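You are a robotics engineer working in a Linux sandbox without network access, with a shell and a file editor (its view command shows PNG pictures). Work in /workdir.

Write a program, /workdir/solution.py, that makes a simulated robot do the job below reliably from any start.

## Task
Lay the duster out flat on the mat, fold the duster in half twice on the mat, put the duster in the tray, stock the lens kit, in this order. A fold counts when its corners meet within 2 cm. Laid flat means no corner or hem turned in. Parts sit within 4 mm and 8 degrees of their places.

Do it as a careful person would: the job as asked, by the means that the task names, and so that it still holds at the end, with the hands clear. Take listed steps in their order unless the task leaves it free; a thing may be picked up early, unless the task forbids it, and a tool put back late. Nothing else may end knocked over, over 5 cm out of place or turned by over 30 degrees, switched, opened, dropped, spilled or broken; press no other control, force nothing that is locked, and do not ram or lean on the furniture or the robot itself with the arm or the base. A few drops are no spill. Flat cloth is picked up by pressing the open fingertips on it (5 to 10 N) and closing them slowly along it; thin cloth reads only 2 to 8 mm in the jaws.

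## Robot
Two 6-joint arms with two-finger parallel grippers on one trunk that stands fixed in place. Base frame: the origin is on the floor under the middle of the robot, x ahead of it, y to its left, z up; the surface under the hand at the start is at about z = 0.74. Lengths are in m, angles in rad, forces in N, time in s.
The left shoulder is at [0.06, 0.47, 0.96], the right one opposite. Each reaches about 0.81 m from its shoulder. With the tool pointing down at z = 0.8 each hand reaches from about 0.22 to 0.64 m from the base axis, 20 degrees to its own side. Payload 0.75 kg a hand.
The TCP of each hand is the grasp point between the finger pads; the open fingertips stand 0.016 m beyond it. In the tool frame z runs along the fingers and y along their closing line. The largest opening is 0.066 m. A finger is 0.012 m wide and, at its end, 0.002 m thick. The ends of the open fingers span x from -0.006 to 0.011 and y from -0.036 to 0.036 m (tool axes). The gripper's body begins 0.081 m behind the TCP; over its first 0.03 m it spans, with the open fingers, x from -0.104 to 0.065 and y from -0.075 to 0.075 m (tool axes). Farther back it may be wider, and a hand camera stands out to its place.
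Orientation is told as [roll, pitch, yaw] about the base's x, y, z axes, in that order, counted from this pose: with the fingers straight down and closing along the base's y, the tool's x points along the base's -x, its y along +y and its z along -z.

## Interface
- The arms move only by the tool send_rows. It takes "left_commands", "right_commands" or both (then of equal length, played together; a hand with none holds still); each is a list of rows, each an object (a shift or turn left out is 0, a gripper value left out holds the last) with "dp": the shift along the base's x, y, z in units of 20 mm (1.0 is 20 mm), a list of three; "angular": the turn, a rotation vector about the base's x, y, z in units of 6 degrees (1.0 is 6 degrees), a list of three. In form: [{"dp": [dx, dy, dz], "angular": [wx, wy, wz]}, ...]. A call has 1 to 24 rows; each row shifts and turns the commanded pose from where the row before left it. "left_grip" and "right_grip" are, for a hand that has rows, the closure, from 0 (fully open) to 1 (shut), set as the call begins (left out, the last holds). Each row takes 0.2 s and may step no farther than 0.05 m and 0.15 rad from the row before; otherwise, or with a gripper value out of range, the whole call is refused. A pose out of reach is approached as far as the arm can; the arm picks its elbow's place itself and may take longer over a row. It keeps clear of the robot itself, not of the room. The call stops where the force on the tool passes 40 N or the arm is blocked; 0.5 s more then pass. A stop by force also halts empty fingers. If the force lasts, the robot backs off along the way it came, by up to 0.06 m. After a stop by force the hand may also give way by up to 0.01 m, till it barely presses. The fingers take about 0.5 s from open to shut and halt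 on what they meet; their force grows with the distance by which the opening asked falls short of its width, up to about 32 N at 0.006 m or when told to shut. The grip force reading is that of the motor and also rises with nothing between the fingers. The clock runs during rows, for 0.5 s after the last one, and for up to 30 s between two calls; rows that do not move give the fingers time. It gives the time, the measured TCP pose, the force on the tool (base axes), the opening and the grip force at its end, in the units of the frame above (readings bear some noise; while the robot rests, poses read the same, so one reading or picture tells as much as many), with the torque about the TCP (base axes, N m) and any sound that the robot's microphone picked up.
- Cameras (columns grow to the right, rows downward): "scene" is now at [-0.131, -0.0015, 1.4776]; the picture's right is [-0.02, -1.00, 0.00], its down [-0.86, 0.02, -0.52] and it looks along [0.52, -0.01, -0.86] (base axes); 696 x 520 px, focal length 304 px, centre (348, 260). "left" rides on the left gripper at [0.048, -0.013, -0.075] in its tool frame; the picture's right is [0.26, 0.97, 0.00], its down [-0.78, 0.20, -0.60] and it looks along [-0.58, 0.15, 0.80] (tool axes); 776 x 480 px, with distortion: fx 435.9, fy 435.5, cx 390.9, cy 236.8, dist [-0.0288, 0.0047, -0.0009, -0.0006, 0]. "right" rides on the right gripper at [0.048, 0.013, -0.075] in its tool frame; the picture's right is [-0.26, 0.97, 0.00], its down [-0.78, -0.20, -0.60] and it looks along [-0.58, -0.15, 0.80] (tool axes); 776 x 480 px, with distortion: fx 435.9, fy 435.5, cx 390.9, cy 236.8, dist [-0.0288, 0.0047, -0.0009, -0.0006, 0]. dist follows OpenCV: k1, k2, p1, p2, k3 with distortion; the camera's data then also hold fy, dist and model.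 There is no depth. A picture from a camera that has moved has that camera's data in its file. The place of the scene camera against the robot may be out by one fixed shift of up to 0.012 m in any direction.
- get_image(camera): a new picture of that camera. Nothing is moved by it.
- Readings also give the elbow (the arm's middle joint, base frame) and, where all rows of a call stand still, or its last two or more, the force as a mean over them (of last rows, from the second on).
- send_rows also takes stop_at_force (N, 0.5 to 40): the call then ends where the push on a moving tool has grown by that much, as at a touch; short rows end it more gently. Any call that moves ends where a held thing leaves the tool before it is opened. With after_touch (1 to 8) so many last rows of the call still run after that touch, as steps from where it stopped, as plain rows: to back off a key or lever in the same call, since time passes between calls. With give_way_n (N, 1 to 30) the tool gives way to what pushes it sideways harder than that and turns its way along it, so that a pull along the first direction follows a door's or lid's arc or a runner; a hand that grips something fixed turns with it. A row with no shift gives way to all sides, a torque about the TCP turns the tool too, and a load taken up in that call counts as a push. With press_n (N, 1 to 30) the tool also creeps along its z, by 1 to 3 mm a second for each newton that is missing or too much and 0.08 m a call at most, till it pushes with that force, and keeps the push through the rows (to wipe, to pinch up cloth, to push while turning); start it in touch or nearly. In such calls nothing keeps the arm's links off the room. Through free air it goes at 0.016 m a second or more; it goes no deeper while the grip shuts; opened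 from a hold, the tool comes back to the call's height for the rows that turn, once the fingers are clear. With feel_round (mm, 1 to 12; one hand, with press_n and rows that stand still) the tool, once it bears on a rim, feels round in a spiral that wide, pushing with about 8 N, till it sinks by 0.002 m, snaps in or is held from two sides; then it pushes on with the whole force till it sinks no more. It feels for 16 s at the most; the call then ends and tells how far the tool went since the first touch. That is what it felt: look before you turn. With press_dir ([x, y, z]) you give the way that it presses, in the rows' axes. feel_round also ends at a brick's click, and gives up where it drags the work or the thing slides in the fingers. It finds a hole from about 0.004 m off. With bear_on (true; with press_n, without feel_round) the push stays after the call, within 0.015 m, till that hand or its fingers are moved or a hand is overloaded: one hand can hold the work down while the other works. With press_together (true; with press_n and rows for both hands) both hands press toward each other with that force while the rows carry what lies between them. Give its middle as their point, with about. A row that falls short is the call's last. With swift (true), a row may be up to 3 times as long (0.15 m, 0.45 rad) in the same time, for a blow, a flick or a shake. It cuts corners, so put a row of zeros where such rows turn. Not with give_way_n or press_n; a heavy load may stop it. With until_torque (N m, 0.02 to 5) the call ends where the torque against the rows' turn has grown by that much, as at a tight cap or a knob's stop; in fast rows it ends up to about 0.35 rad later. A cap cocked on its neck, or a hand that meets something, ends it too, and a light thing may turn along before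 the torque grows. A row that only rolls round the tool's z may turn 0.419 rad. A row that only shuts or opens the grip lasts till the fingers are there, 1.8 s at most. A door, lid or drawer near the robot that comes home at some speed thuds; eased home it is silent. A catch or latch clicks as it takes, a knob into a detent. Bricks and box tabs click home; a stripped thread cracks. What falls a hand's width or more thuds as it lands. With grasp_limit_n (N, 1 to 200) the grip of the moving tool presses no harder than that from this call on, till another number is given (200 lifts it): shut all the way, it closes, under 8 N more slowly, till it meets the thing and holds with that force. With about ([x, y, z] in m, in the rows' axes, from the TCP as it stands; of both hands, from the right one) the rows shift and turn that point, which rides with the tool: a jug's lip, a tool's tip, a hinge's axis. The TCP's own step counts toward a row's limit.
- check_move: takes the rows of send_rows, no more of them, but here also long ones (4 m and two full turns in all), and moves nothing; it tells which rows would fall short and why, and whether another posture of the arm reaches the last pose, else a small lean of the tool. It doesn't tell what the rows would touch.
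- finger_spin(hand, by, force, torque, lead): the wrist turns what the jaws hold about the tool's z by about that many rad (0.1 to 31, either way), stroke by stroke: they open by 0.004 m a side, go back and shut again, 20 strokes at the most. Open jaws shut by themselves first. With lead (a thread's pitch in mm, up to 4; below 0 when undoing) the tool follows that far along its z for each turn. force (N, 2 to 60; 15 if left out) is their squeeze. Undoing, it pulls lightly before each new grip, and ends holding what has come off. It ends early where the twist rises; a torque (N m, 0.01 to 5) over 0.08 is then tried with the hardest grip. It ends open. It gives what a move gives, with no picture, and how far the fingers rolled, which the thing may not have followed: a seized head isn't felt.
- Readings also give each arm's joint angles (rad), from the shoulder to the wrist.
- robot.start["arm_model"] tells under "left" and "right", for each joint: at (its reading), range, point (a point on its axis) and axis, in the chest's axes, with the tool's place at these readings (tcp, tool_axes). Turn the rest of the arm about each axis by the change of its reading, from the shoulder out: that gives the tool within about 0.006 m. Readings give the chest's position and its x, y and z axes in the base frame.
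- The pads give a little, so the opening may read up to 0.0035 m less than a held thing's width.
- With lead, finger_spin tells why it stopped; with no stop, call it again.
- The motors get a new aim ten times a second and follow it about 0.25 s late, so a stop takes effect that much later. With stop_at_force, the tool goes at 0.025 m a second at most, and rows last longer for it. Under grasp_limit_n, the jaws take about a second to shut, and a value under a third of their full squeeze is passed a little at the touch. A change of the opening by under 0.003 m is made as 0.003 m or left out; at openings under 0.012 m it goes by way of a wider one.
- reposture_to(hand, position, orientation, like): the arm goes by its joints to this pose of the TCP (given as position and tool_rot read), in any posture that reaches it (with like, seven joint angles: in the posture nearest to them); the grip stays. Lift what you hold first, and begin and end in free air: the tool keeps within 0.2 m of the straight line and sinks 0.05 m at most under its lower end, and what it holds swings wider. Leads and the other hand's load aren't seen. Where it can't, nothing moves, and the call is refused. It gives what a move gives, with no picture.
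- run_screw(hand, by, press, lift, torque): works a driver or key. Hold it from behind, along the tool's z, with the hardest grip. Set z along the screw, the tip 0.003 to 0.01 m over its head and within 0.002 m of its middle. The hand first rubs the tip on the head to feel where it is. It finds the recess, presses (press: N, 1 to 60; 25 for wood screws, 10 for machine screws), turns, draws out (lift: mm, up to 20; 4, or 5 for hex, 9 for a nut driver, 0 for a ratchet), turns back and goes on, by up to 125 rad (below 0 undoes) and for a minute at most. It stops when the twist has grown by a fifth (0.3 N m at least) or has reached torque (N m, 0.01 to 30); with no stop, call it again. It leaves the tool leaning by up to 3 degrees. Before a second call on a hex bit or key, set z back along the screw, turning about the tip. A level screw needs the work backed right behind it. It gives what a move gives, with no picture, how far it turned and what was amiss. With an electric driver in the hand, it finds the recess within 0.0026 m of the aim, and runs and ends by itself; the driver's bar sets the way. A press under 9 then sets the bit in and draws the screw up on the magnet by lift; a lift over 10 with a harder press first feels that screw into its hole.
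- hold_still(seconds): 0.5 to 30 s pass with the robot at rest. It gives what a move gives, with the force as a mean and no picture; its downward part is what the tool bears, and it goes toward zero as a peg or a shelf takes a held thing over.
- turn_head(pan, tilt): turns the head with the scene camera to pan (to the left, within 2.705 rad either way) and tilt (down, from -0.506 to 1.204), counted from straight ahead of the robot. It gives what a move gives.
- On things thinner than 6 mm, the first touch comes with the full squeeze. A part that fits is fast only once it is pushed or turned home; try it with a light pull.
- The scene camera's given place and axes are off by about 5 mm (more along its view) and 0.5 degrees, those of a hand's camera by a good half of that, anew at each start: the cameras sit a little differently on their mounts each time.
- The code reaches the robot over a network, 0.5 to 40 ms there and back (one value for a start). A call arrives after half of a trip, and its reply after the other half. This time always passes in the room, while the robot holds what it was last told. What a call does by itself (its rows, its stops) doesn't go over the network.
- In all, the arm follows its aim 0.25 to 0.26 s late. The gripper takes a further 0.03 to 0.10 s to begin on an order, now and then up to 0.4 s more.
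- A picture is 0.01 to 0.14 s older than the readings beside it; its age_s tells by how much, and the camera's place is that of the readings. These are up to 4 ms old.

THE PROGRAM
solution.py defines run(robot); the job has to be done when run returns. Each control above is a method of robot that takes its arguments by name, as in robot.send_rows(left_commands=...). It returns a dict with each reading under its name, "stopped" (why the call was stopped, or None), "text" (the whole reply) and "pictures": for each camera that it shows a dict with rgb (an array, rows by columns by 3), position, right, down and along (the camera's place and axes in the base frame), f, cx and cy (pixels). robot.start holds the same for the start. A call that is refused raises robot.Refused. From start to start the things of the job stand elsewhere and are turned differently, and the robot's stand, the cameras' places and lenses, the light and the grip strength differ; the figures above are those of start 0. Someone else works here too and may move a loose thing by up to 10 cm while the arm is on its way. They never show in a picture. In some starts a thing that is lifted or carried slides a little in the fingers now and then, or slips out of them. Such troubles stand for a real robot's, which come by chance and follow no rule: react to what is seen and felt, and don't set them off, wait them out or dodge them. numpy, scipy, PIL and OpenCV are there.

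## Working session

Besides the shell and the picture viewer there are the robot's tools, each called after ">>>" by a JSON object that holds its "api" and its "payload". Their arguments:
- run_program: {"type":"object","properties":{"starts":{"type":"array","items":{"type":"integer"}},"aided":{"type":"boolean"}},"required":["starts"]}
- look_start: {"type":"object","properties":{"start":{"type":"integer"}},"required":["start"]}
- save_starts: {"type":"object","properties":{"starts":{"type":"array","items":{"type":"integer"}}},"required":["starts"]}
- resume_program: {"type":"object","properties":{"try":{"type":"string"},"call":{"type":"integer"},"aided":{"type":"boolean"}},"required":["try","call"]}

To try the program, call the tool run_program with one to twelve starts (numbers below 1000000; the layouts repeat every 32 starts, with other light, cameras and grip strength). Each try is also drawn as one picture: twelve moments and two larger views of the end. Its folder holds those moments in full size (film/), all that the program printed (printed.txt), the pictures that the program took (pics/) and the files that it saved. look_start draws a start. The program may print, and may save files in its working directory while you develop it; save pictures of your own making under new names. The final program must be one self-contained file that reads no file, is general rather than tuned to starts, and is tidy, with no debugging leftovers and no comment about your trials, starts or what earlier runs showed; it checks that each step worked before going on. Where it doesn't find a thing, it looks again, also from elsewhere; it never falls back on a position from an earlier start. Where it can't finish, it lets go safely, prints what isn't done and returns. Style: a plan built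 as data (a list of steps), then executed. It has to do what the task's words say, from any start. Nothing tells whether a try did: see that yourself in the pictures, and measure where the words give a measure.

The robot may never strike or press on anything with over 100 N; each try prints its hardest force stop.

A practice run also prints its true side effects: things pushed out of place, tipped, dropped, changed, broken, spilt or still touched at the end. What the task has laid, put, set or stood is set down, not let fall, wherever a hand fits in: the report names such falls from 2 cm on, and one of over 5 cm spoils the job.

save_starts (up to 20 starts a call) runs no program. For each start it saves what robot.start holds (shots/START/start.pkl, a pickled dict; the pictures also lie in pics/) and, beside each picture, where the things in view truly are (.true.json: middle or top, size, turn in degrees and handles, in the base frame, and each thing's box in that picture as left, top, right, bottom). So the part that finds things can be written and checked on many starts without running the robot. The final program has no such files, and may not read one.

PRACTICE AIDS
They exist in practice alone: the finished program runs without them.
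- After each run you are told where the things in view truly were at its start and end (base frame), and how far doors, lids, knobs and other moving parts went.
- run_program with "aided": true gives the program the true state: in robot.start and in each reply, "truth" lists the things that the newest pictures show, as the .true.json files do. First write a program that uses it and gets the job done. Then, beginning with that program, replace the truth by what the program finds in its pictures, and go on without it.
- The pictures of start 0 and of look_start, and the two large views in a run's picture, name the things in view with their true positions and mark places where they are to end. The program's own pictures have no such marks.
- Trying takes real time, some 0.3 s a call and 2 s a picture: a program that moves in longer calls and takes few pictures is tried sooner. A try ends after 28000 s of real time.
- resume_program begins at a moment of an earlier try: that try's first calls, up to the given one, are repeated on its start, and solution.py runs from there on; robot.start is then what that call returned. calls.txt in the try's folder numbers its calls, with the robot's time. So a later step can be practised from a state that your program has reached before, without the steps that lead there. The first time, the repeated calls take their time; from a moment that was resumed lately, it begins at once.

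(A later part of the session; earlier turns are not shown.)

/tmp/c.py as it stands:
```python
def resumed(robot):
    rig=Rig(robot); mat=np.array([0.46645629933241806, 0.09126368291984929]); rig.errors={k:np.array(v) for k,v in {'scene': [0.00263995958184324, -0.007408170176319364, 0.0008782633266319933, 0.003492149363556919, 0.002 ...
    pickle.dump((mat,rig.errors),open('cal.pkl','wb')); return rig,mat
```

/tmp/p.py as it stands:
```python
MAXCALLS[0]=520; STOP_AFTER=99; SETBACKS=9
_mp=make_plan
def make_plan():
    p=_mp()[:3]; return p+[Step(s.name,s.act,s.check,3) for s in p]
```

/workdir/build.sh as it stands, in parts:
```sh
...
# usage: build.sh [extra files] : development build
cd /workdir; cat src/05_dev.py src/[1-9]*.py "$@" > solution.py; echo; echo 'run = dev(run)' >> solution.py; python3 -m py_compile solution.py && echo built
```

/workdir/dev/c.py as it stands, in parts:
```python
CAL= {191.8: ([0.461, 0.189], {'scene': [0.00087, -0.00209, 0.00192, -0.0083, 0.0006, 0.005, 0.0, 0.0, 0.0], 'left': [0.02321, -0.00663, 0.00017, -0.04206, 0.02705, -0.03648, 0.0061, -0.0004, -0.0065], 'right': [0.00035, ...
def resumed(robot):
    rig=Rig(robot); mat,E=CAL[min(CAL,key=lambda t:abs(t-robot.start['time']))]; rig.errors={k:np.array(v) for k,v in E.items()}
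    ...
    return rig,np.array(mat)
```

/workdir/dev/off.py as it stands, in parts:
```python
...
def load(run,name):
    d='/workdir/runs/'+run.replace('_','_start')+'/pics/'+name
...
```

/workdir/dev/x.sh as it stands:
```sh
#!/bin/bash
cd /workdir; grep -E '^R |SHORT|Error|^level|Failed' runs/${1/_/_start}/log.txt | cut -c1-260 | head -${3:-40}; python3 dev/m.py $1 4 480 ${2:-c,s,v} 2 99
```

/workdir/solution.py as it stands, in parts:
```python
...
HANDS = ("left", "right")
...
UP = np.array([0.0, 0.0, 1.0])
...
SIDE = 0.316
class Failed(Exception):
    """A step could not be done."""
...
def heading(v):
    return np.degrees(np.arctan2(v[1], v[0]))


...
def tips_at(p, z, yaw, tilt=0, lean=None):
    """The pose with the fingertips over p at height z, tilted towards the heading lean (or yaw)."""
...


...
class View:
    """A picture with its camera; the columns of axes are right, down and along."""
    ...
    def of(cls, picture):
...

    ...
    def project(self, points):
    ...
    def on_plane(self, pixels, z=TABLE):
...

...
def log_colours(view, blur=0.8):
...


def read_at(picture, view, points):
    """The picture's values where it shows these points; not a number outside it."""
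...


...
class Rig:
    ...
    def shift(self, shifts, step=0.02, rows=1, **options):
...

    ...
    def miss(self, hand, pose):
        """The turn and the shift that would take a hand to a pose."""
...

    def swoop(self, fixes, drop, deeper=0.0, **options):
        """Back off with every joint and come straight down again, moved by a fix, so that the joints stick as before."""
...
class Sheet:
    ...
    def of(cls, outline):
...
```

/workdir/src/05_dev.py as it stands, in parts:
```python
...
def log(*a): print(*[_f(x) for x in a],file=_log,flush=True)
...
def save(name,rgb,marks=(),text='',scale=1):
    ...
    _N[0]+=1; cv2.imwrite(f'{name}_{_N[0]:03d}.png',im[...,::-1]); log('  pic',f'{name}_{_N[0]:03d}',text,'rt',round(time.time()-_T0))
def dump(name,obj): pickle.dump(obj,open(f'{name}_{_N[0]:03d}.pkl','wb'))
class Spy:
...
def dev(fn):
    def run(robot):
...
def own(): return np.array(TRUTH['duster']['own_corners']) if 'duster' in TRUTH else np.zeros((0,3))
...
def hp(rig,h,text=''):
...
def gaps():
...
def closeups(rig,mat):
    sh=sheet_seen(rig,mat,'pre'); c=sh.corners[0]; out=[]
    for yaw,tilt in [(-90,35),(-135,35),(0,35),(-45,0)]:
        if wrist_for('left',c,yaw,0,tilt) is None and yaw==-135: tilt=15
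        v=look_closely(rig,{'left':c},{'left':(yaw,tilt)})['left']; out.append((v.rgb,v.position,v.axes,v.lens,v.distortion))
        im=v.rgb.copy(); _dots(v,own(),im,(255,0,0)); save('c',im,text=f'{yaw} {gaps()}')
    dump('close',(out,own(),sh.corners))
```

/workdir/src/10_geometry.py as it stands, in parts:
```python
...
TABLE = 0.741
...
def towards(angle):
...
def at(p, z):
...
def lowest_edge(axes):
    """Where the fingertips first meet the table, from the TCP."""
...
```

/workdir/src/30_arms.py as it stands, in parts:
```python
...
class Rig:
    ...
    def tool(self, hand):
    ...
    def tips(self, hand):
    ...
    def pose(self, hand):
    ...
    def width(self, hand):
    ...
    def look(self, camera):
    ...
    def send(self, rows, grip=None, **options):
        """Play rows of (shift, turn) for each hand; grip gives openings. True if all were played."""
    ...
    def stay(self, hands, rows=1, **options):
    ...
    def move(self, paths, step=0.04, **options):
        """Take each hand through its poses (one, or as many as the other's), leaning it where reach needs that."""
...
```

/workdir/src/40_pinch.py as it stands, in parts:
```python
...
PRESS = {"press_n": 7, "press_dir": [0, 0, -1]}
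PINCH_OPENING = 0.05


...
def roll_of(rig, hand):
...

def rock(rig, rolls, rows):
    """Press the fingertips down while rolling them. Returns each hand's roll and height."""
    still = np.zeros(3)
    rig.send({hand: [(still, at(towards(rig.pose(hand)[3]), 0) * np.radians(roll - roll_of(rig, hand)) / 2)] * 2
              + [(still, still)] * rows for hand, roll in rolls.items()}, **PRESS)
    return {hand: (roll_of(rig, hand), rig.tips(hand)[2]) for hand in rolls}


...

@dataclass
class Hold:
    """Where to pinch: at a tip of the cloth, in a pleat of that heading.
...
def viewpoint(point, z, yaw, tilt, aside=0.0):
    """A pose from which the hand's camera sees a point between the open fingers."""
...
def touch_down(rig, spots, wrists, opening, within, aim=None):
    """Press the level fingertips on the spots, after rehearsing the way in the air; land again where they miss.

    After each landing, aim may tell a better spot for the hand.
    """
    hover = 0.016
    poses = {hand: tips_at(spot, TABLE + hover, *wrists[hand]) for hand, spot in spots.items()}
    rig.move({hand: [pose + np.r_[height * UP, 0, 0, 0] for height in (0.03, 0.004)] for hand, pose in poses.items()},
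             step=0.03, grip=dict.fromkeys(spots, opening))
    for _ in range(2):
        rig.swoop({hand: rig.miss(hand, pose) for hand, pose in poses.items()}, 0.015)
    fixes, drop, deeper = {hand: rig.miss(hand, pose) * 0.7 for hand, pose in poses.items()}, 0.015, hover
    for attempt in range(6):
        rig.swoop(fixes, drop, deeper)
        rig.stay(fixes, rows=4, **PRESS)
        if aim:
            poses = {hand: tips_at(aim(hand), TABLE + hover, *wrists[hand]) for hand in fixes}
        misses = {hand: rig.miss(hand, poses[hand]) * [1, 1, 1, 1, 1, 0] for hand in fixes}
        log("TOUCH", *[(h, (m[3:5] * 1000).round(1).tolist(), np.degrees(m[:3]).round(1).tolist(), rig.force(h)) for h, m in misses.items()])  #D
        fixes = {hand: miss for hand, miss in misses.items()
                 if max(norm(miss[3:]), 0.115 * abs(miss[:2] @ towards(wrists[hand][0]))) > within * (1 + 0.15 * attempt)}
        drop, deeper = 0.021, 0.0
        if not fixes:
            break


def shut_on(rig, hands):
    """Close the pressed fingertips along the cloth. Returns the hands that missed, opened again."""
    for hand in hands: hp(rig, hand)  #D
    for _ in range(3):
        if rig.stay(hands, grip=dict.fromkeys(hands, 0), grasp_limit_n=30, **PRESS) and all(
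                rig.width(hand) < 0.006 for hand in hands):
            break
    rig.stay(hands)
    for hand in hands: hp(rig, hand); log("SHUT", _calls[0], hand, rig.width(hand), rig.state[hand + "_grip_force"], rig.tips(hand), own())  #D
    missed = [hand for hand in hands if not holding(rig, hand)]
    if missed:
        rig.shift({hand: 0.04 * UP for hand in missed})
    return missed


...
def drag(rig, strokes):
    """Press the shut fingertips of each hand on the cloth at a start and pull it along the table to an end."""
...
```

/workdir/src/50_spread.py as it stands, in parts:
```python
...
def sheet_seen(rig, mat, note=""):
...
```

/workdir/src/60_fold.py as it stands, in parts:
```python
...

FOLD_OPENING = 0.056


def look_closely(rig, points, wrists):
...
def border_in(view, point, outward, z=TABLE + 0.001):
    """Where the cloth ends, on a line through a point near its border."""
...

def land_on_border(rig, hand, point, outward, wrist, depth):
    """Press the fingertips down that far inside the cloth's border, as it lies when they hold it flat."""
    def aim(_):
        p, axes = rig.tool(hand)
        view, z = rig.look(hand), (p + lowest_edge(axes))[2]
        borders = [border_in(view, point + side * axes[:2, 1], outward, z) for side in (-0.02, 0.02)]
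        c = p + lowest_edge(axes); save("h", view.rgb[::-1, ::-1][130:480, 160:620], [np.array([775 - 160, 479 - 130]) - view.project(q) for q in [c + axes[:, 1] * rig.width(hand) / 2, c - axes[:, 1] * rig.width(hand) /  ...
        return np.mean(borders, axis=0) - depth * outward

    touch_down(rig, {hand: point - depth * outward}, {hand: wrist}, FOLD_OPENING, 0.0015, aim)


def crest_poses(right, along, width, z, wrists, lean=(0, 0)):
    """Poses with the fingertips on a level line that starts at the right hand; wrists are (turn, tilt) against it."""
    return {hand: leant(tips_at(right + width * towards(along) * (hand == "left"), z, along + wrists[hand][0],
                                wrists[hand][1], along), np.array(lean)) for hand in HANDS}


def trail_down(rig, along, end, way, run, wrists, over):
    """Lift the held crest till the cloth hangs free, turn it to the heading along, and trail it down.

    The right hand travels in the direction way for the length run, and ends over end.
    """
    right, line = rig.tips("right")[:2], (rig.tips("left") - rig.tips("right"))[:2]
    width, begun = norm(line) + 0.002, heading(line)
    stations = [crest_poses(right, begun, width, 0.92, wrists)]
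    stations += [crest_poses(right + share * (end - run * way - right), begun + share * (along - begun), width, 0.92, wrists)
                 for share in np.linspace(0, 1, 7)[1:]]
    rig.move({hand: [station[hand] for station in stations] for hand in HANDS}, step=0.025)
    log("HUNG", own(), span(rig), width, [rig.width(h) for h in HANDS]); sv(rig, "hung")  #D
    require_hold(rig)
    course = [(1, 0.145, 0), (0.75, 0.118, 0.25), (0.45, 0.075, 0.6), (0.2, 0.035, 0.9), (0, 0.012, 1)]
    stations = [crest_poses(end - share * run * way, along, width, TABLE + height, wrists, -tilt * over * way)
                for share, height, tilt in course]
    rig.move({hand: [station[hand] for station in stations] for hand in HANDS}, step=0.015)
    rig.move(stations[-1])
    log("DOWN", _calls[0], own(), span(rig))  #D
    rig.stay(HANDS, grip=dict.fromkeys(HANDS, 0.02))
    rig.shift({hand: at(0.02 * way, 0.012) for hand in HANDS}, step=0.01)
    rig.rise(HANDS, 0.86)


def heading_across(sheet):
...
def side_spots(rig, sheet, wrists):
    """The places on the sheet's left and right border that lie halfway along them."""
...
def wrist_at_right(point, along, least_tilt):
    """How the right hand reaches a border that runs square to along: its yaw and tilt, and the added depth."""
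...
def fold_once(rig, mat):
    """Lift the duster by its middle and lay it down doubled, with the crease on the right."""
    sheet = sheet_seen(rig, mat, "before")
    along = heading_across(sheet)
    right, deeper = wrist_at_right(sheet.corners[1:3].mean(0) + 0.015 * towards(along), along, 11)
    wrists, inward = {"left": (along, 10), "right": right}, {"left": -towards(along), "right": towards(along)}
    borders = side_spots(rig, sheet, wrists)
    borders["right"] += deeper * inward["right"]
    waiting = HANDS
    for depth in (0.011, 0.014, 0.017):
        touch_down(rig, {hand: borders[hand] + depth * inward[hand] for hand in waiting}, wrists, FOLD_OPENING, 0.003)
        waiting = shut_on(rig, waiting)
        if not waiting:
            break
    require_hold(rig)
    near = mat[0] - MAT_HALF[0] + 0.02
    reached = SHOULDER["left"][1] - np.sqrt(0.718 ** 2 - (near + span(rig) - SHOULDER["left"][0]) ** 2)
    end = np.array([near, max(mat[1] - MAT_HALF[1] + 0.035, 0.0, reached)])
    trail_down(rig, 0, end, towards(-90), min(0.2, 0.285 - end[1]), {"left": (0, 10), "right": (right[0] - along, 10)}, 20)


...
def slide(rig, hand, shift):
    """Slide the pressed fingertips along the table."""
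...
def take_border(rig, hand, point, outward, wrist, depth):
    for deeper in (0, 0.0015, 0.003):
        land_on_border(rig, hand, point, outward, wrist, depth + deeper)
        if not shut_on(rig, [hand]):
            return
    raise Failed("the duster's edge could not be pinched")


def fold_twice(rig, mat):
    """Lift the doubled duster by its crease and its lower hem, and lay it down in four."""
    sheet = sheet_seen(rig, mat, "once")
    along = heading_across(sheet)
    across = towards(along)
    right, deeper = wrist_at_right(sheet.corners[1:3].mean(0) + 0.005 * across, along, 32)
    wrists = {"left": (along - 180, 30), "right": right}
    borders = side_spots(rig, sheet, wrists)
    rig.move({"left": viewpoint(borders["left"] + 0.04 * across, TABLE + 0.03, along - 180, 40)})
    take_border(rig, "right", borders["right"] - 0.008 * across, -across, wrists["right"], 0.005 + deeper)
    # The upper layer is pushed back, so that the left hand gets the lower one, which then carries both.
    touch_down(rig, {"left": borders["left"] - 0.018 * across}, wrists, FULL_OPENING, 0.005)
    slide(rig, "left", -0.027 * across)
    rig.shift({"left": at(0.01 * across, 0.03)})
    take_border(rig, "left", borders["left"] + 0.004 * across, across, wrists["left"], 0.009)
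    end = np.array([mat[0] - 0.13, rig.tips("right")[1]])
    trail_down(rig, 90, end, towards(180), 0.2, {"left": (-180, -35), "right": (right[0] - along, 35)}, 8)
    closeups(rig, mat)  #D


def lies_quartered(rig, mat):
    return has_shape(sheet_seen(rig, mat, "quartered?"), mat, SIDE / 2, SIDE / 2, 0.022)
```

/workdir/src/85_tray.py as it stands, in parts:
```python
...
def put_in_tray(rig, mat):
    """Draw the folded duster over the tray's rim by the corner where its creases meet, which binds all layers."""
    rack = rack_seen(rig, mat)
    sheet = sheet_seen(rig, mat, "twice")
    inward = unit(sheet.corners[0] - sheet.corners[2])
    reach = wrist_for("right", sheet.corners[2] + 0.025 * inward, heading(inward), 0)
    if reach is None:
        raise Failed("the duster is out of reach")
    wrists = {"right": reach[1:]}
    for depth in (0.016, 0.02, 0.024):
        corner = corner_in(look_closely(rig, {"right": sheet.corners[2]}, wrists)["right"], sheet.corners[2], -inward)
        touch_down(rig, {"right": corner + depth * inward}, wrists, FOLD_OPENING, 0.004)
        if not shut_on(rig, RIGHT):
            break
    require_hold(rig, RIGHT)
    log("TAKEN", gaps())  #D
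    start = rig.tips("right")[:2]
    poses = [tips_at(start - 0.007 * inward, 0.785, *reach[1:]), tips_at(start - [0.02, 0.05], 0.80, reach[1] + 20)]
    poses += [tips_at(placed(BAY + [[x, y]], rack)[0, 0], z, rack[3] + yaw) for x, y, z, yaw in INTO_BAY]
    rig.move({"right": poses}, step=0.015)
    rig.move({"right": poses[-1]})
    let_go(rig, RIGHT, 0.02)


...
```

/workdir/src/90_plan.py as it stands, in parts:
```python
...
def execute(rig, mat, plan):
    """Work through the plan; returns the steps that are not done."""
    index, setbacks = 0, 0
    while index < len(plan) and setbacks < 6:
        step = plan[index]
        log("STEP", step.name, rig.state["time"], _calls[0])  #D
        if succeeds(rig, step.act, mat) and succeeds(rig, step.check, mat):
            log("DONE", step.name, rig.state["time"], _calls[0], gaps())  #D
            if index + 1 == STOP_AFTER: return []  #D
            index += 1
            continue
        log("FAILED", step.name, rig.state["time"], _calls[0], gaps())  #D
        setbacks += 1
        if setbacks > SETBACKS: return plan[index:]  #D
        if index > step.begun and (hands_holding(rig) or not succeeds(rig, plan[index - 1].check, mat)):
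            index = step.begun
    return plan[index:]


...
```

```bash
cd /workdir && cp -r src /tmp/src_bak_f && python3 - <<'EOF'
import re
p='src/40_pinch.py'; s=open(p).read()
a=s.index('def rock(rig'); b=s.index('@dataclass\nclass Hold')
s=s[:a]+'''def lopsided(rig, hand):
    """Where the table bears on the open fingers: 1 at one fingertip, -1 at the other, 0 at both alike."""
    force = rig.force(hand)
    torque = rig.state[hand + "_wrist_torque"] - np.cross(lowest_edge(rig.tool(hand)[1]), force)
    return torque[:2] @ towards(rig.pose(hand)[3]) / (max(force[2], 8) * rig.width(hand) / 2)


def press_level(rig, hands):
    """Press the open fingertips on the table, and roll each hand till both of them bear."""
    rig.stay(hands, rows=5, **FIRM_PRESS)
    still, steps, before = np.zeros(3), dict.fromkeys(hands, np.radians(1.1)), dict.fromkeys(hands, 0)
    for _ in range(8):
        sides = {hand: lopsided(rig, hand) for hand in hands}
        log("level", [(hand[0], round(roll_of(rig, hand), 2), round(sides[hand], 2), rig.force(hand)[2], (rig.tips(hand) * 1000).round(1).tolist()) for hand in hands])  #D
        uneven = [hand for hand in hands if abs(sides[hand]) > 0.45]
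        if not uneven:
            break
        rows = {}
        for hand in uneven:
            steps[hand] *= 0.6 if sides[hand] * before[hand] < 0 else 1
            before[hand] = np.clip(sides[hand], -1, 1)
            rows[hand] = [(still, at(towards(rig.pose(hand)[3]), 0) * steps[hand] * before[hand]), (still, still)]
        rig.send(rows, **FIRM_PRESS)


'''+s[b:]
s=s.replace('PINCH_OPENING = 0.05\n','FIRM_PRESS = {**PRESS, "press_n": 14, "bear_on": True}\nPINCH_OPENING = 0.05\n')
s=s.replace('''    """Close the pressed fingertips along the cloth. Returns the hands that missed, opened again."""
''','''    """Close the pressed fingertips along the cloth. Returns the hands that missed, opened again."""
    press_level(rig, hands)
''')
s=s.replace('''    rig.stay(hands)
    for hand in hands: hp(rig, hand); log("SHUT"''','''    rig.stay(hands, grip=dict.fromkeys(hands, 0), grasp_limit_n=200)
    for hand in hands: hp(rig, hand); log("SHUT"''')
open(p,'w').write(s)
EOF
cat > dev/w10.py <<'EOF'
MAXCALLS[0]=200
def rel(c0): return ((own()-c0)*1000).round().astype(int).tolist()
def run(robot):
    rig,mat=resumed(robot); rig.look('scene'); c0=own(); log('R C0',c0)
    for x,y,d in [(0.55,0.05,-0.008),(0.32,0.05,-0.008)]:
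        drag(rig,{'left':(np.array([x,y]),np.array([x,y+d]))}); rig.look('scene'); log('R drag',x,y,d,rel(c0))
    sheet = sheet_seen(rig, mat, "once"); along = heading_across(sheet); across = towards(along)
    right, deeper = wrist_at_right(sheet.corners[1:3].mean(0) + 0.005 * across, along, 32)
    wrists = {"left": (along - 180, 30), "right": right}
    borders = side_spots(rig, sheet, wrists); c0=own()
    v=rig.look('left'); save('c',v.rgb)
    rig.move({"left": viewpoint(borders["left"] + 0.04 * across, TABLE + 0.03, along - 180, 40)})
    take_border(rig, "right", borders["right"] - 0.008 * across, -across, wrists["right"], 0.005 + deeper); log('R right',rel(c0))
    take_border(rig, "left", borders["left"] + 0.004 * across, across, wrists["left"], 0.0045); log('R left',rel(c0))
    end = np.array([mat[0] - 0.13, rig.tips("right")[1]])
    trail_down(rig, 90, end, towards(180), 0.2, {"left": (-180, -35), "right": (right[0] - along, 35)}, 8)
    sheet_seen(rig,mat,'end'); log('R end',own(),gaps())
EOF
./build.sh /tmp/c.py dev/w10.py; sed -i 's/\^level|/^level|^AIM|^TOUCH|/' dev/x.sh
```

```text
built
```

>>> {"api": "resume_program", "payload": {"try": "072_start3", "call": 160, "aided": true}}

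```text
start 3: the program ran to its end; ended at 321 s after 86 calls; force stops 0; side effects: none; picture: runs/082_start3/film.png
truly, at the start (base frame, m): duster middle [0.411, 0.043, 0.76], its own corners [[0.383, 0.104, 0.741], [0.418, 0.064, 0.759], [0.461, -0.078, 0.742], [0.361, 0.016, 0.746]], 20% lying open; mat top [0.463, 0.089, 0.741], turned -90.0 degrees; tray top [0.403, -0.236, 0.744], turned -90.0 degrees; lens spray bottle middle [0.622, -0.447, 0.788], turned 27.0 degrees; lens brush middle [0.629, -0.357, 0.79], turned -71.0 degrees; air blower middle [0.317, -0.422, 0.79], turned -60.0 degrees; swab tube middle [0.501, -0.386, 0.78], turned 1.0 degrees; tray middle [0.435, -0.236, 0.752], turned -90.0 degrees
truly, at the end (base frame, m): duster middle [0.398, 0.069, 0.744], its own corners [[0.477, 0.147, 0.743], [0.469, 0.14, 0.745], [0.458, 0.146, 0.741], [0.47, 0.144, 0.741]], 27% lying open; mat top [0.463, 0.089, 0.741], turned -90.0 degrees; tray top [0.403, -0.236, 0.744], turned -90.0 degrees; lens spray bottle middle [0.622, -0.447, 0.788], turned 27.0 degrees; lens brush middle [0.629, -0.357, 0.79], turned -71.0 degrees; air blower middle [0.317, -0.422, 0.79], turned -60.0 degrees; swab tube middle [0.501, -0.386, 0.78], turned 1.0 degrees; thumb nut middle [0.348, 0.434, 0.747], turned -90.0 degrees; screw terminal middle [0.323, 0.584, 0.756], turned -90.0 degrees; thumb nut middle [0.383, 0.499, 0.747], turned -90.0 degrees; thumb nut middle [0.423, 0.434, 0.747], turned -90.0 degrees; screw terminal middle [0.323, 0.616, 0.756], turned -90.0 degrees; supply module middle [0.473, 0.544, 0.761], turned -95.0 degrees; tray middle [0.435, -0.236, 0.752], turned -90.0 degrees; clamp bar middle [0.538, 0.439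, 0.744], turned 0.0 degrees; backup battery middle [0.573, 0.544, 0.761], turned -86.0 degrees
```

```bash
cd /workdir && R=$(ls runs | tail -1); echo $R; dev/x.sh ${R/_start/_} c,h,s,v 60
```

```text
082_start3
R C0 [[0.596, 0.139, 0.743], [0.588, 0.139, 0.743], [0.281, 0.137, 0.744], [0.278, 0.136, 0.744]]
R drag 0.55 0.05 -0.008 [[0, 0, 1], [8, -12, -1], [8, 3, -1], [1, 1, 1]]
R drag 0.32 0.05 -0.008 [[0, 0, 1], [8, -12, -1], [6, -3, -1], [1, 0, 1]]
AIM right 0.7475 [4.5, 4.5]
TOUCH ['right', [0.3, 0.5], [-0.1, 0.0, -0.1], [-3.8, -5.3, 7.0]]
level [['r', -0.13, 0.74, 16.0, [441.1, -3.7, 751.3]]]
level [['r', -0.13, 0.52, 13.0, [441.4, -3.1, 751.3]]]
level [['r', 0.43, -1.06, 14.9, [442.4, -2.7, 751.6]]]
level [['r', -0.14, 1.13, 14.1, [443.9, -1.4, 751.4]]]
level [['r', -0.04, 0.35, 11.4, [444.0, -1.2, 751.5]]]
R right [[0, -3, -1], [-1, -3, 1], [1, -12, 0], [1, -13, 0]]
AIM left 0.7429 [-1.5, -1.5]
TOUCH ['left', [1.3, -6.0], [-0.1, -0.5, 0.1], [-8.7, 5.8, 9.7]]
AIM left 0.7435 [7.1, 7.1]
TOUCH ['left', [-2.3, 2.4], [0.5, 0.4, -0.1], [-3.7, 2.8, 8.1]]
AIM left 0.7438 [6.7, 7.0]
TOUCH ['left', [-1.8, 2.3], [0.0, 0.8, 0.0], [-3.3, 1.7, 8.0]]
AIM left 0.7433 [0.9, 1.0]
TOUCH ['left', [2.4, -3.5], [-0.1, -0.6, 0.3], [-5.7, 3.7, 8.2]]
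AIM left 0.744 [4.5, 4.6]
TOUCH ['left', [0.6, 0.1], [0.0, -0.1, -0.5], [-4.8, 3.7, 7.7]]
level [['l', 0.06, 0.86, 15.5, [441.4, 135.0, 747.5]]]
level [['l', 0.87, 0.27, 13.6, [442.9, 133.9, 747.2]]]
R left [[-10, 2, -2], [-14, 8, 1], [20, 3, 1], [20, 2, 0]]
R end [[0.477, 0.147, 0.743], [0.469, 0.14, 0.745], [0.458, 0.146, 0.741], [0.47, 0.144, 0.741]] [[12.0, 13.0, 19.0], 0.27, 0.759]
(1920, 1575)
```

View /workdir/pics/a.png

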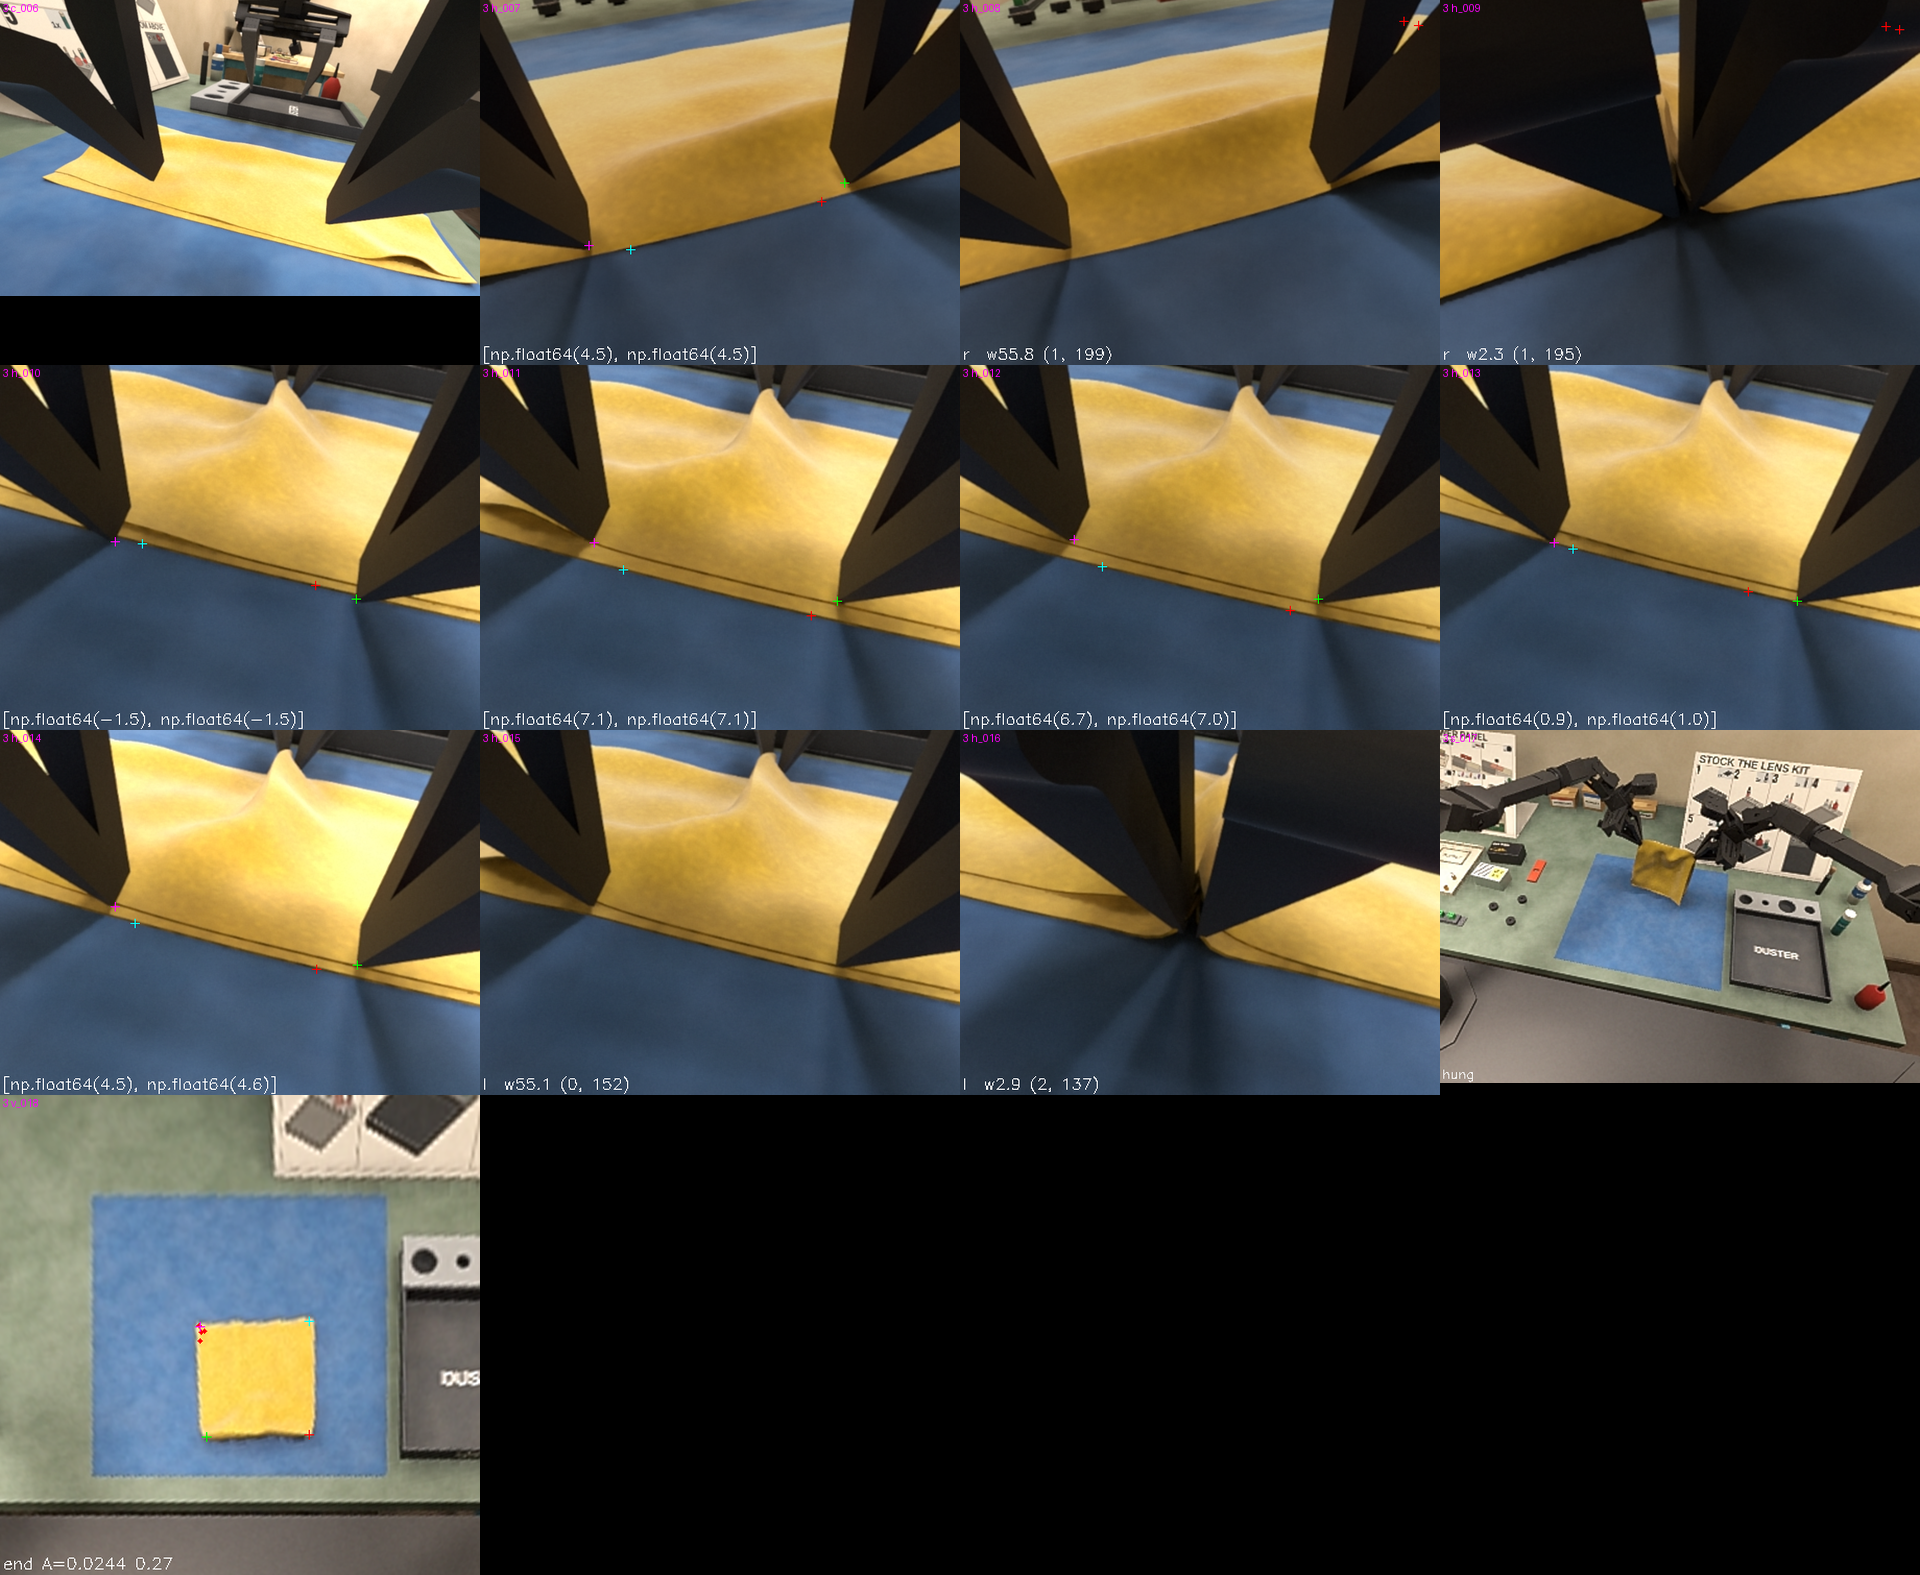

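```bash
cd /workdir && python3 - <<'EOF'
p='src/40_pinch.py'; s=open(p).read()
s=s.replace('''    """Press the level fingertips on the spots, after rehearsing the way in the air; land again where they miss.

    After each landing, aim may tell a better spot for the hand.
''','''    """Press the fingertips on the spots, after rehearsing the way in the air; land again where they miss.

    within gives the leeway along the hand's heading and along its jaws.  After each landing, aim may tell a better spot.
''')
s=s.replace('''        fixes = {hand: miss for hand, miss in misses.items()
                 if max(norm(miss[3:]), 0.115 * abs(miss[:2] @ towards(wrists[hand][0]))) > within * (1 + 0.15 * attempt)}
''','''        fixes = {hand: miss * (0.8 if attempt else 1) for hand, miss in misses.items() if np.any(
            np.abs(miss[3:5] @ towards(wrists[hand][0] + np.array([0, 90]))) > np.multiply(within, 1 + 0.1 * attempt))}
''')
s=s.replace("    for attempt in range(6):\n        rig.swoop(fixes, drop, deeper)","    for attempt in range(8):\n        rig.swoop(fixes, drop, deeper)")
open(p,'w').write(s)

p='src/85_tray.py'; s=open(p).read()
s=s.replace("FOLD_OPENING, 0.004)","FOLD_OPENING, (0.004, 0.004))")
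open(p,'w').write(s)

p='src/60_fold.py'; s=open(p).read()
a=s.index('def land_on_border'); b=s.index('def crest_poses')
s=s[:a]+'''def ledge_in(view, border, outward, z=TABLE + 0.001):
    """How far the lower layer sticks out at a place on the border: up to the dark line under the upper layer's hem."""
    pace = 0.0002
    depths = np.arange(0, 0.035, pace)
    strip = border - depths[:, None, None] * outward + np.linspace(-0.003, 0.003, 15)[:, None] * outward[::-1] * [1, -1]
    light = read_at(log_colours(view, 0.5)[..., :2].mean(2), view, np.insert(strip, 2, z, axis=2)).mean(1)
    dips = [min(light[i - 6:i].max(), light[i:i + 40].max()) - light[i] for i in range(9, len(light) - 10)]
    found = np.flatnonzero(np.nan_to_num(dips) > 0.07)
    return depths[9 + found[0]] if len(found) else 0.0


def beside(view, point, outward, z=TABLE + 0.001):
    """The cloth's border on both sides of a point, and how far a lower layer sticks out there."""
    borders = np.array([border_in(view, point + side * outward[::-1] * [1, -1], outward, z) for side in (-0.02, -0.012, 0.012, 0.02)])
    ledges = [ledge_in(view, border, outward, z) for border in borders]
    log("LEDGE", (np.array(ledges) * 1000).round(1)); dump("ledge", (view.rgb, view.position, view.axes, view.lens, view.distortion, point, outward, z, own()))  #D
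    return borders.mean(0), np.mean(np.sort(ledges)[1:3])


def land_on_border(rig, hand, point, outward, wrist, depth):
    """Press the fingertips down that far inside the cloth's border, as it lies when they hold it flat."""
    def aim(_):
        p, axes = rig.tool(hand)
        view = rig.look(hand)
        border, _ = beside(view, point, outward, (p + lowest_edge(axes))[2])
        c = p + lowest_edge(axes); save("h", view.rgb[::-1, ::-1][130:480, 160:620], [np.array([775 - 160, 479 - 130]) - view.project(q) for q in [c + axes[:, 1] * rig.width(hand) / 2, c - axes[:, 1] * rig.width(hand) / 2, at(border, c[2])]], f"{(border - c[:2]) @ outward * 1000:.1f} / {_ * 1000:.1f}")  #D
        return border - depth * outward

    touch_down(rig, {hand: point - depth * outward}, {hand: wrist}, FOLD_OPENING, (0.0012, 0.0016), aim)


'''+s[b:]
s=s.replace('def trail_down(rig, along, end, way, run, wrists, over):','def trail_down(rig, along, end, way, run, wrists, over, slack=0.0):')
s=s.replace('width, begun = norm(line) + 0.002, heading(line)','width, begun = norm(line) + 0.002 + slack, heading(line)')
s=s.replace('''    borders["right"] += deeper * inward["right"]
    waiting = HANDS
    for depth in (0.011, 0.014, 0.017):
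        touch_down(rig, {hand: borders[hand] + depth * inward[hand] for hand in waiting}, wrists, FOLD_OPENING, 0.003)
''','''    slack = np.clip(SIDE - norm(borders["left"] - borders["right"]) - 0.004, 0, 0.012)
    log("SLACK", slack, norm(borders["left"] - borders["right"]), own())  #D
    borders["right"] += deeper * inward["right"]
    shorter, waiting = LEDGE / 2 * towards(along + 90), HANDS
    for depth in (0.011, 0.014, 0.017):
        touch_down(rig, {hand: borders[hand] + depth * inward[hand] + shorter for hand in waiting}, wrists, FOLD_OPENING, (0.003, 0.0014))
''')
s=s.replace('"right": (right[0] - along, 10)}, 20)','"right": (right[0] - along, 10)}, 20, slack)')
s=s.replace('FOLD_OPENING = 0.056\n','FOLD_OPENING = 0.056\nLEDGE = 0.006  # the first fold leaves the lower layer this much longer, so that the second can take it\n')
a=s.index('def fold_twice'); b=s.index('def lies_quartered')
s=s[:a]+'''def bare_lower_hem(rig, point, outward, wrist):
    """Push the upper layer back till the lower one shows at a point of the border. Returns that point and the ledge."""
    for _ in range(5):
        rig.move({"left": tips_at(point, TABLE + 0.03, *wrist)}, grip={"left": FOLD_OPENING})
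        view = rig.look("left"); save("c", view.rgb, text=f"{gaps()}")  #D
        point, ledge = beside(rig.look("left"), point, outward)
        log("BARE", point, ledge, own())  #D
        if ledge > 0.0045:
            return point, ledge
        touch_down(rig, {"left": point - 0.014 * outward}, {"left": wrist}, FOLD_OPENING, (0.005, 0.008))
        press_level(rig, ["left"])
        slide(rig, "left", (ledge - 0.009) * outward)
        rig.shift({"left": 0.02 * UP})
    raise Failed("the lower layer does not show")


def fold_twice(rig, mat):
    """Lift the doubled duster by its crease and its lower hem, which carries the upper one, and lay it down in four."""
    sheet = sheet_seen(rig, mat, "once")
    along = heading_across(sheet)
    across = towards(along)
    right, deeper = wrist_at_right(sheet.corners[1:3].mean(0) + 0.005 * across, along, 32)
    wrists = {"left": (along - 180, 30), "right": right}
    borders = side_spots(rig, sheet, wrists)
    hem, ledge = bare_lower_hem(rig, borders["left"], across, wrists["left"])
    rig.move({"left": viewpoint(hem + 0.04 * across, TABLE + 0.03, along - 180, 40)})
    take_border(rig, "right", borders["right"] - 0.008 * across, -across, wrists["right"], 0.005 + deeper)
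    take_border(rig, "left", hem, across, wrists["left"], min(0.65 * ledge, 0.007))
    end = np.array([mat[0] - 0.13, rig.tips("right")[1]])
    trail_down(rig, 90, end, towards(180), 0.2, {"left": (-180, -35), "right": (right[0] - along, 35)}, 8)
    closeups(rig, mat)  #D


'''+s[b:]
s=s.replace("for deeper in (0, 0.0015, 0.003):","for deeper in (0, 0.001, 0.002):")
open(p,'w').write(s)

p='src/05_dev.py'; s=open(p).read()
s=s.replace("for yaw,tilt in [(-90,35),(-135,35),(0,35),(-45,0)]:","for yaw,tilt in [(-90,35),(-135,35)]:")
s=s.replace("def dump(name,obj): pickle.dump(obj,open(f'{name}_{_N[0]:03d}.pkl','wb'))","def dump(name,obj): pickle.dump(obj,open(f'{name}_{_N[0]:03d}_{_calls[0]}.pkl','wb'))")
open(p,'w').write(s)

p='src/90_plan.py'; s=open(p).read()
s=s.replace("            if index + 1 == STOP_AFTER: return []  #D\n","            if index + 1 == STOP_AFTER: return []  #D\n            if index + 1 == CYCLE: index = -1  #D\n")
open(p,'w').write(s)
EOF
cat > /tmp/t.py <<'EOF'
import pickle,glob,sys
sys.argv=['x']; import os; os.chdir('/tmp')
exec(open('/workdir/solution.py').read().replace('run = dev(run)',''))
for f in sorted(glob.glob('/workdir/runs/079_start3/view_*.pkl'))[:1]: print(f)
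import json
for f in sorted(glob.glob('/workdir/runs/082_start3/pics/*left*.json'))[3:10]:
    d=json.load(open(f)); d['rgb']=cv2.imread(f[:-5]+'.png')[...,::-1]; v=View.of(d)
    x=v.on_plane(np.array([400.,200]))
    try:
        b=[border_in(v,np.array([xx,0.135]),np.array([0,1.]),0.743) for xx in (0.42,0.43,0.45,0.46)]
        print(f[-16:],v.position.round(3),[round(1000*ledge_in(v,q,np.array([0,1.]),0.743),1) for q in b])
    except Exception as e: print(f,e)
EOF
echo "MAXCALLS[0]=560; STOP_AFTER=9; CYCLE=3; SETBACKS=9" > /tmp/p.py; ./build.sh /tmp/p.py; python3 /tmp/t.py; ls runs/082_start3/pics | head -5
```

```text
built
/workdir/runs/079_start3/view_008.pkl
cs/227_left.json [0.42  0.285 0.866] [np.float64(3.8), np.float64(4.4), np.float64(4.8), np.float64(5.0)]
cs/252_left.json [0.422 0.221 0.798] [np.float64(2.6), np.float64(3.0), np.float64(2.8), 0.0]
cs/255_left.json [0.425 0.213 0.798] [np.float64(4.4), np.float64(4.4), np.float64(4.6), np.float64(5.4)]
cs/258_left.json [0.424 0.214 0.799] [np.float64(3.4), np.float64(3.4), np.float64(3.8), np.float64(4.2)]
cs/261_left.json [0.422 0.219 0.799] [np.float64(2.8), np.float64(3.0), np.float64(2.4), np.float64(3.0)]
cs/264_left.json [0.422 0.216 0.799] [np.float64(3.0), np.float64(2.8), np.float64(3.4), np.float64(4.2)]
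cs/268_left.json [0.424 0.214 0.798] [np.float64(2.8), np.float64(2.8), np.float64(2.8), np.float64(3.2)]
190_scene.json
190_scene.png
191_scene.json
191_scene.png
200_scene.json
```

```bash
cd /workdir && python3 - <<'EOF'
p='src/60_fold.py'; s=open(p).read()
s=s.replace("    return depths[9 + found[0]] if len(found) else 0.0\n","    return depths[9 + found[0] + np.argmin(light[9 + found[0]:][:8])] if len(found) else 0.0\n")
open(p,'w').write(s)
EOF
grep -hE "^(ROUND|SQUARE|DRAW|STROKES|SHEET|TROUBLE|LAY|OVER|HEMS)" runs/072_start8/log.txt | cut -c1-230 | head -60; python3 dev/m.py 072_8 8 240 v 0 999
```

```text
ROUND 16.3 15 [] 0
ROUND 37.5 33 ['left'] 0
ROUND 66.9 53 ['right'] 0
ROUND 89.0 70 ['left', 'right'] 0
LAY 0.3841 0.1795 0.0915 0.5648
ROUND 126.9 94 ['left', 'right'] 0
LAY 0.2821 0.2865 0.0905 0.5659
OVER [[0.528, 0.365, 0.741], [0.264, 0.373, 0.77], [0.266, 0.065, 0.768], [0.481, 0.065, 0.747]]
ROUND 142.2 102 [] 0
SQUARE 0.3002 [0.166, 0.21] [[0.321, 0.092], [0.321, 0.395]] 0.983
DRAW [[0.123, 0.005], [0.166, -0.015]]
STROKES {'left': [[0.473, 0.086], [0.541, 0.076]]}
DRAW [[0.126, 0.004], [0.093, -0.017]]
STROKES {'left': [[0.513, 0.349], [0.572, 0.353]]}
DRAW [[0.073, 0.005], [0.095, -0.014]]
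STROKES {'left': [[0.543, 0.084], [0.591, 0.074]]}
DRAW [[0.069, 0.009], [0.045, -0.006]]
STROKES {'left': [[0.569, 0.344], [0.619, 0.353]]}
DRAW [[0.026, 0.004], [0.042, -0.006]]
STROKES {'left': [[0.596, 0.075], [0.637, 0.069]]}
DRAW [[0.016, 0.016], [-0.001, -0.001]]
SHEET flat? [[0.636, 0.359], [0.653, 0.048], [0.333, 0.023], [0.332, 0.348]] [0.312, 0.321, 0.325, 0.304] [0.005, 0.005, 0.007, 0.005] 0.0072 [[0, 6], [3, 6], [2, 5], [1, 13]]
ROUND 229.8 164 [] 0
HEMS [[40.1822, [[0, 3], [1, 9]], [True, False]], [38.8437, [[0, 3], [3, 5]], [True, False]]]
ROUND 247.7 177 ['left'] 0
ROUND 269.6 194 ['left', 'right'] 0
LAY 0.4003 0.1814 0.0911 0.5651
ROUND 308.7 220 ['left', 'right'] 0
ROUND 317.9 226 ['left'] 0
ROUND 347.1 246 ['right'] 0
ROUND 376.0 266 ['left'] 0
ROUND 404.8 286 ['right'] 0
ROUND 433.9 306 ['left'] 0
ROUND 454.9 322 ['left', 'right'] 0
LAY 0.3978 0.2015 0.0915 0.5648
ROUND 489.6 346 ['left', 'right'] 0
LAY 0.2901 0.277 0.0905 0.5659
OVER [[0.261, 0.392, 0.762], [0.501, 0.378, 0.752], [0.472, 0.072, 0.741], [0.251, 0.092, 0.747]]
ROUND 506.6 355 [] 0
SQUARE 0.3095 [0.156, 0.188] [[0.321, 0.092], [0.319, 0.403]] 0.9902
DRAW [[0.146, -0.015], [0.176, -0.023]]
STROKES {'left': [[0.49, 0.371], [0.523, 0.368]], 'right': [[0.463, 0.093], [0.502, 0.088]]}
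DRAW [[0.115, -0.006], [0.132, -0.023]]
STROKES {'left': [[0.506, 0.093], [0.549, 0.083]]}
DRAW False
SHEET flat? [[0.528, 0.366], [0.562, 0.074], [0.253, 0.034], [0.249, 0.359]] [0.295, 0.311, 0.325, 0.278] [0.001, 0.011, 0.008, 0.024] 0.0172 [[1, 10], [2, 17], [3, 21], [0, 31]]
ROUND 546.9 384 [] 0
HEMS [[67.1395, [[1, 6], [2, 8]], [True, False]]]
ROUND 561.9 397 ['left'] 0
ROUND 582.6 413 ['left', 'right'] 0
LAY 0.3788 0.2082 0.0915 0.5648
ROUND 622.1 439 ['left', 'right'] 0
LAY 0.2852 0.2528 0.0905 0.5659
ROUND 640.0 447 ['right'] 0
ROUND 666.2 464 ['left', 'right'] 0
LAY 0.3713 0.2091 0.0915 0.5648
ROUND 703.2 487 ['left', 'right'] 0
LAY 0.2891 0.2721 0.0905 0.5659
OVER [[0.269, 0.075, 0.751], [0.261, 0.394, 0.744], [0.498, 0.397, 0.741], [0.489, 0.089, 0.741]]
ROUND 719.0 495 [] 0
(1920, 720)
```

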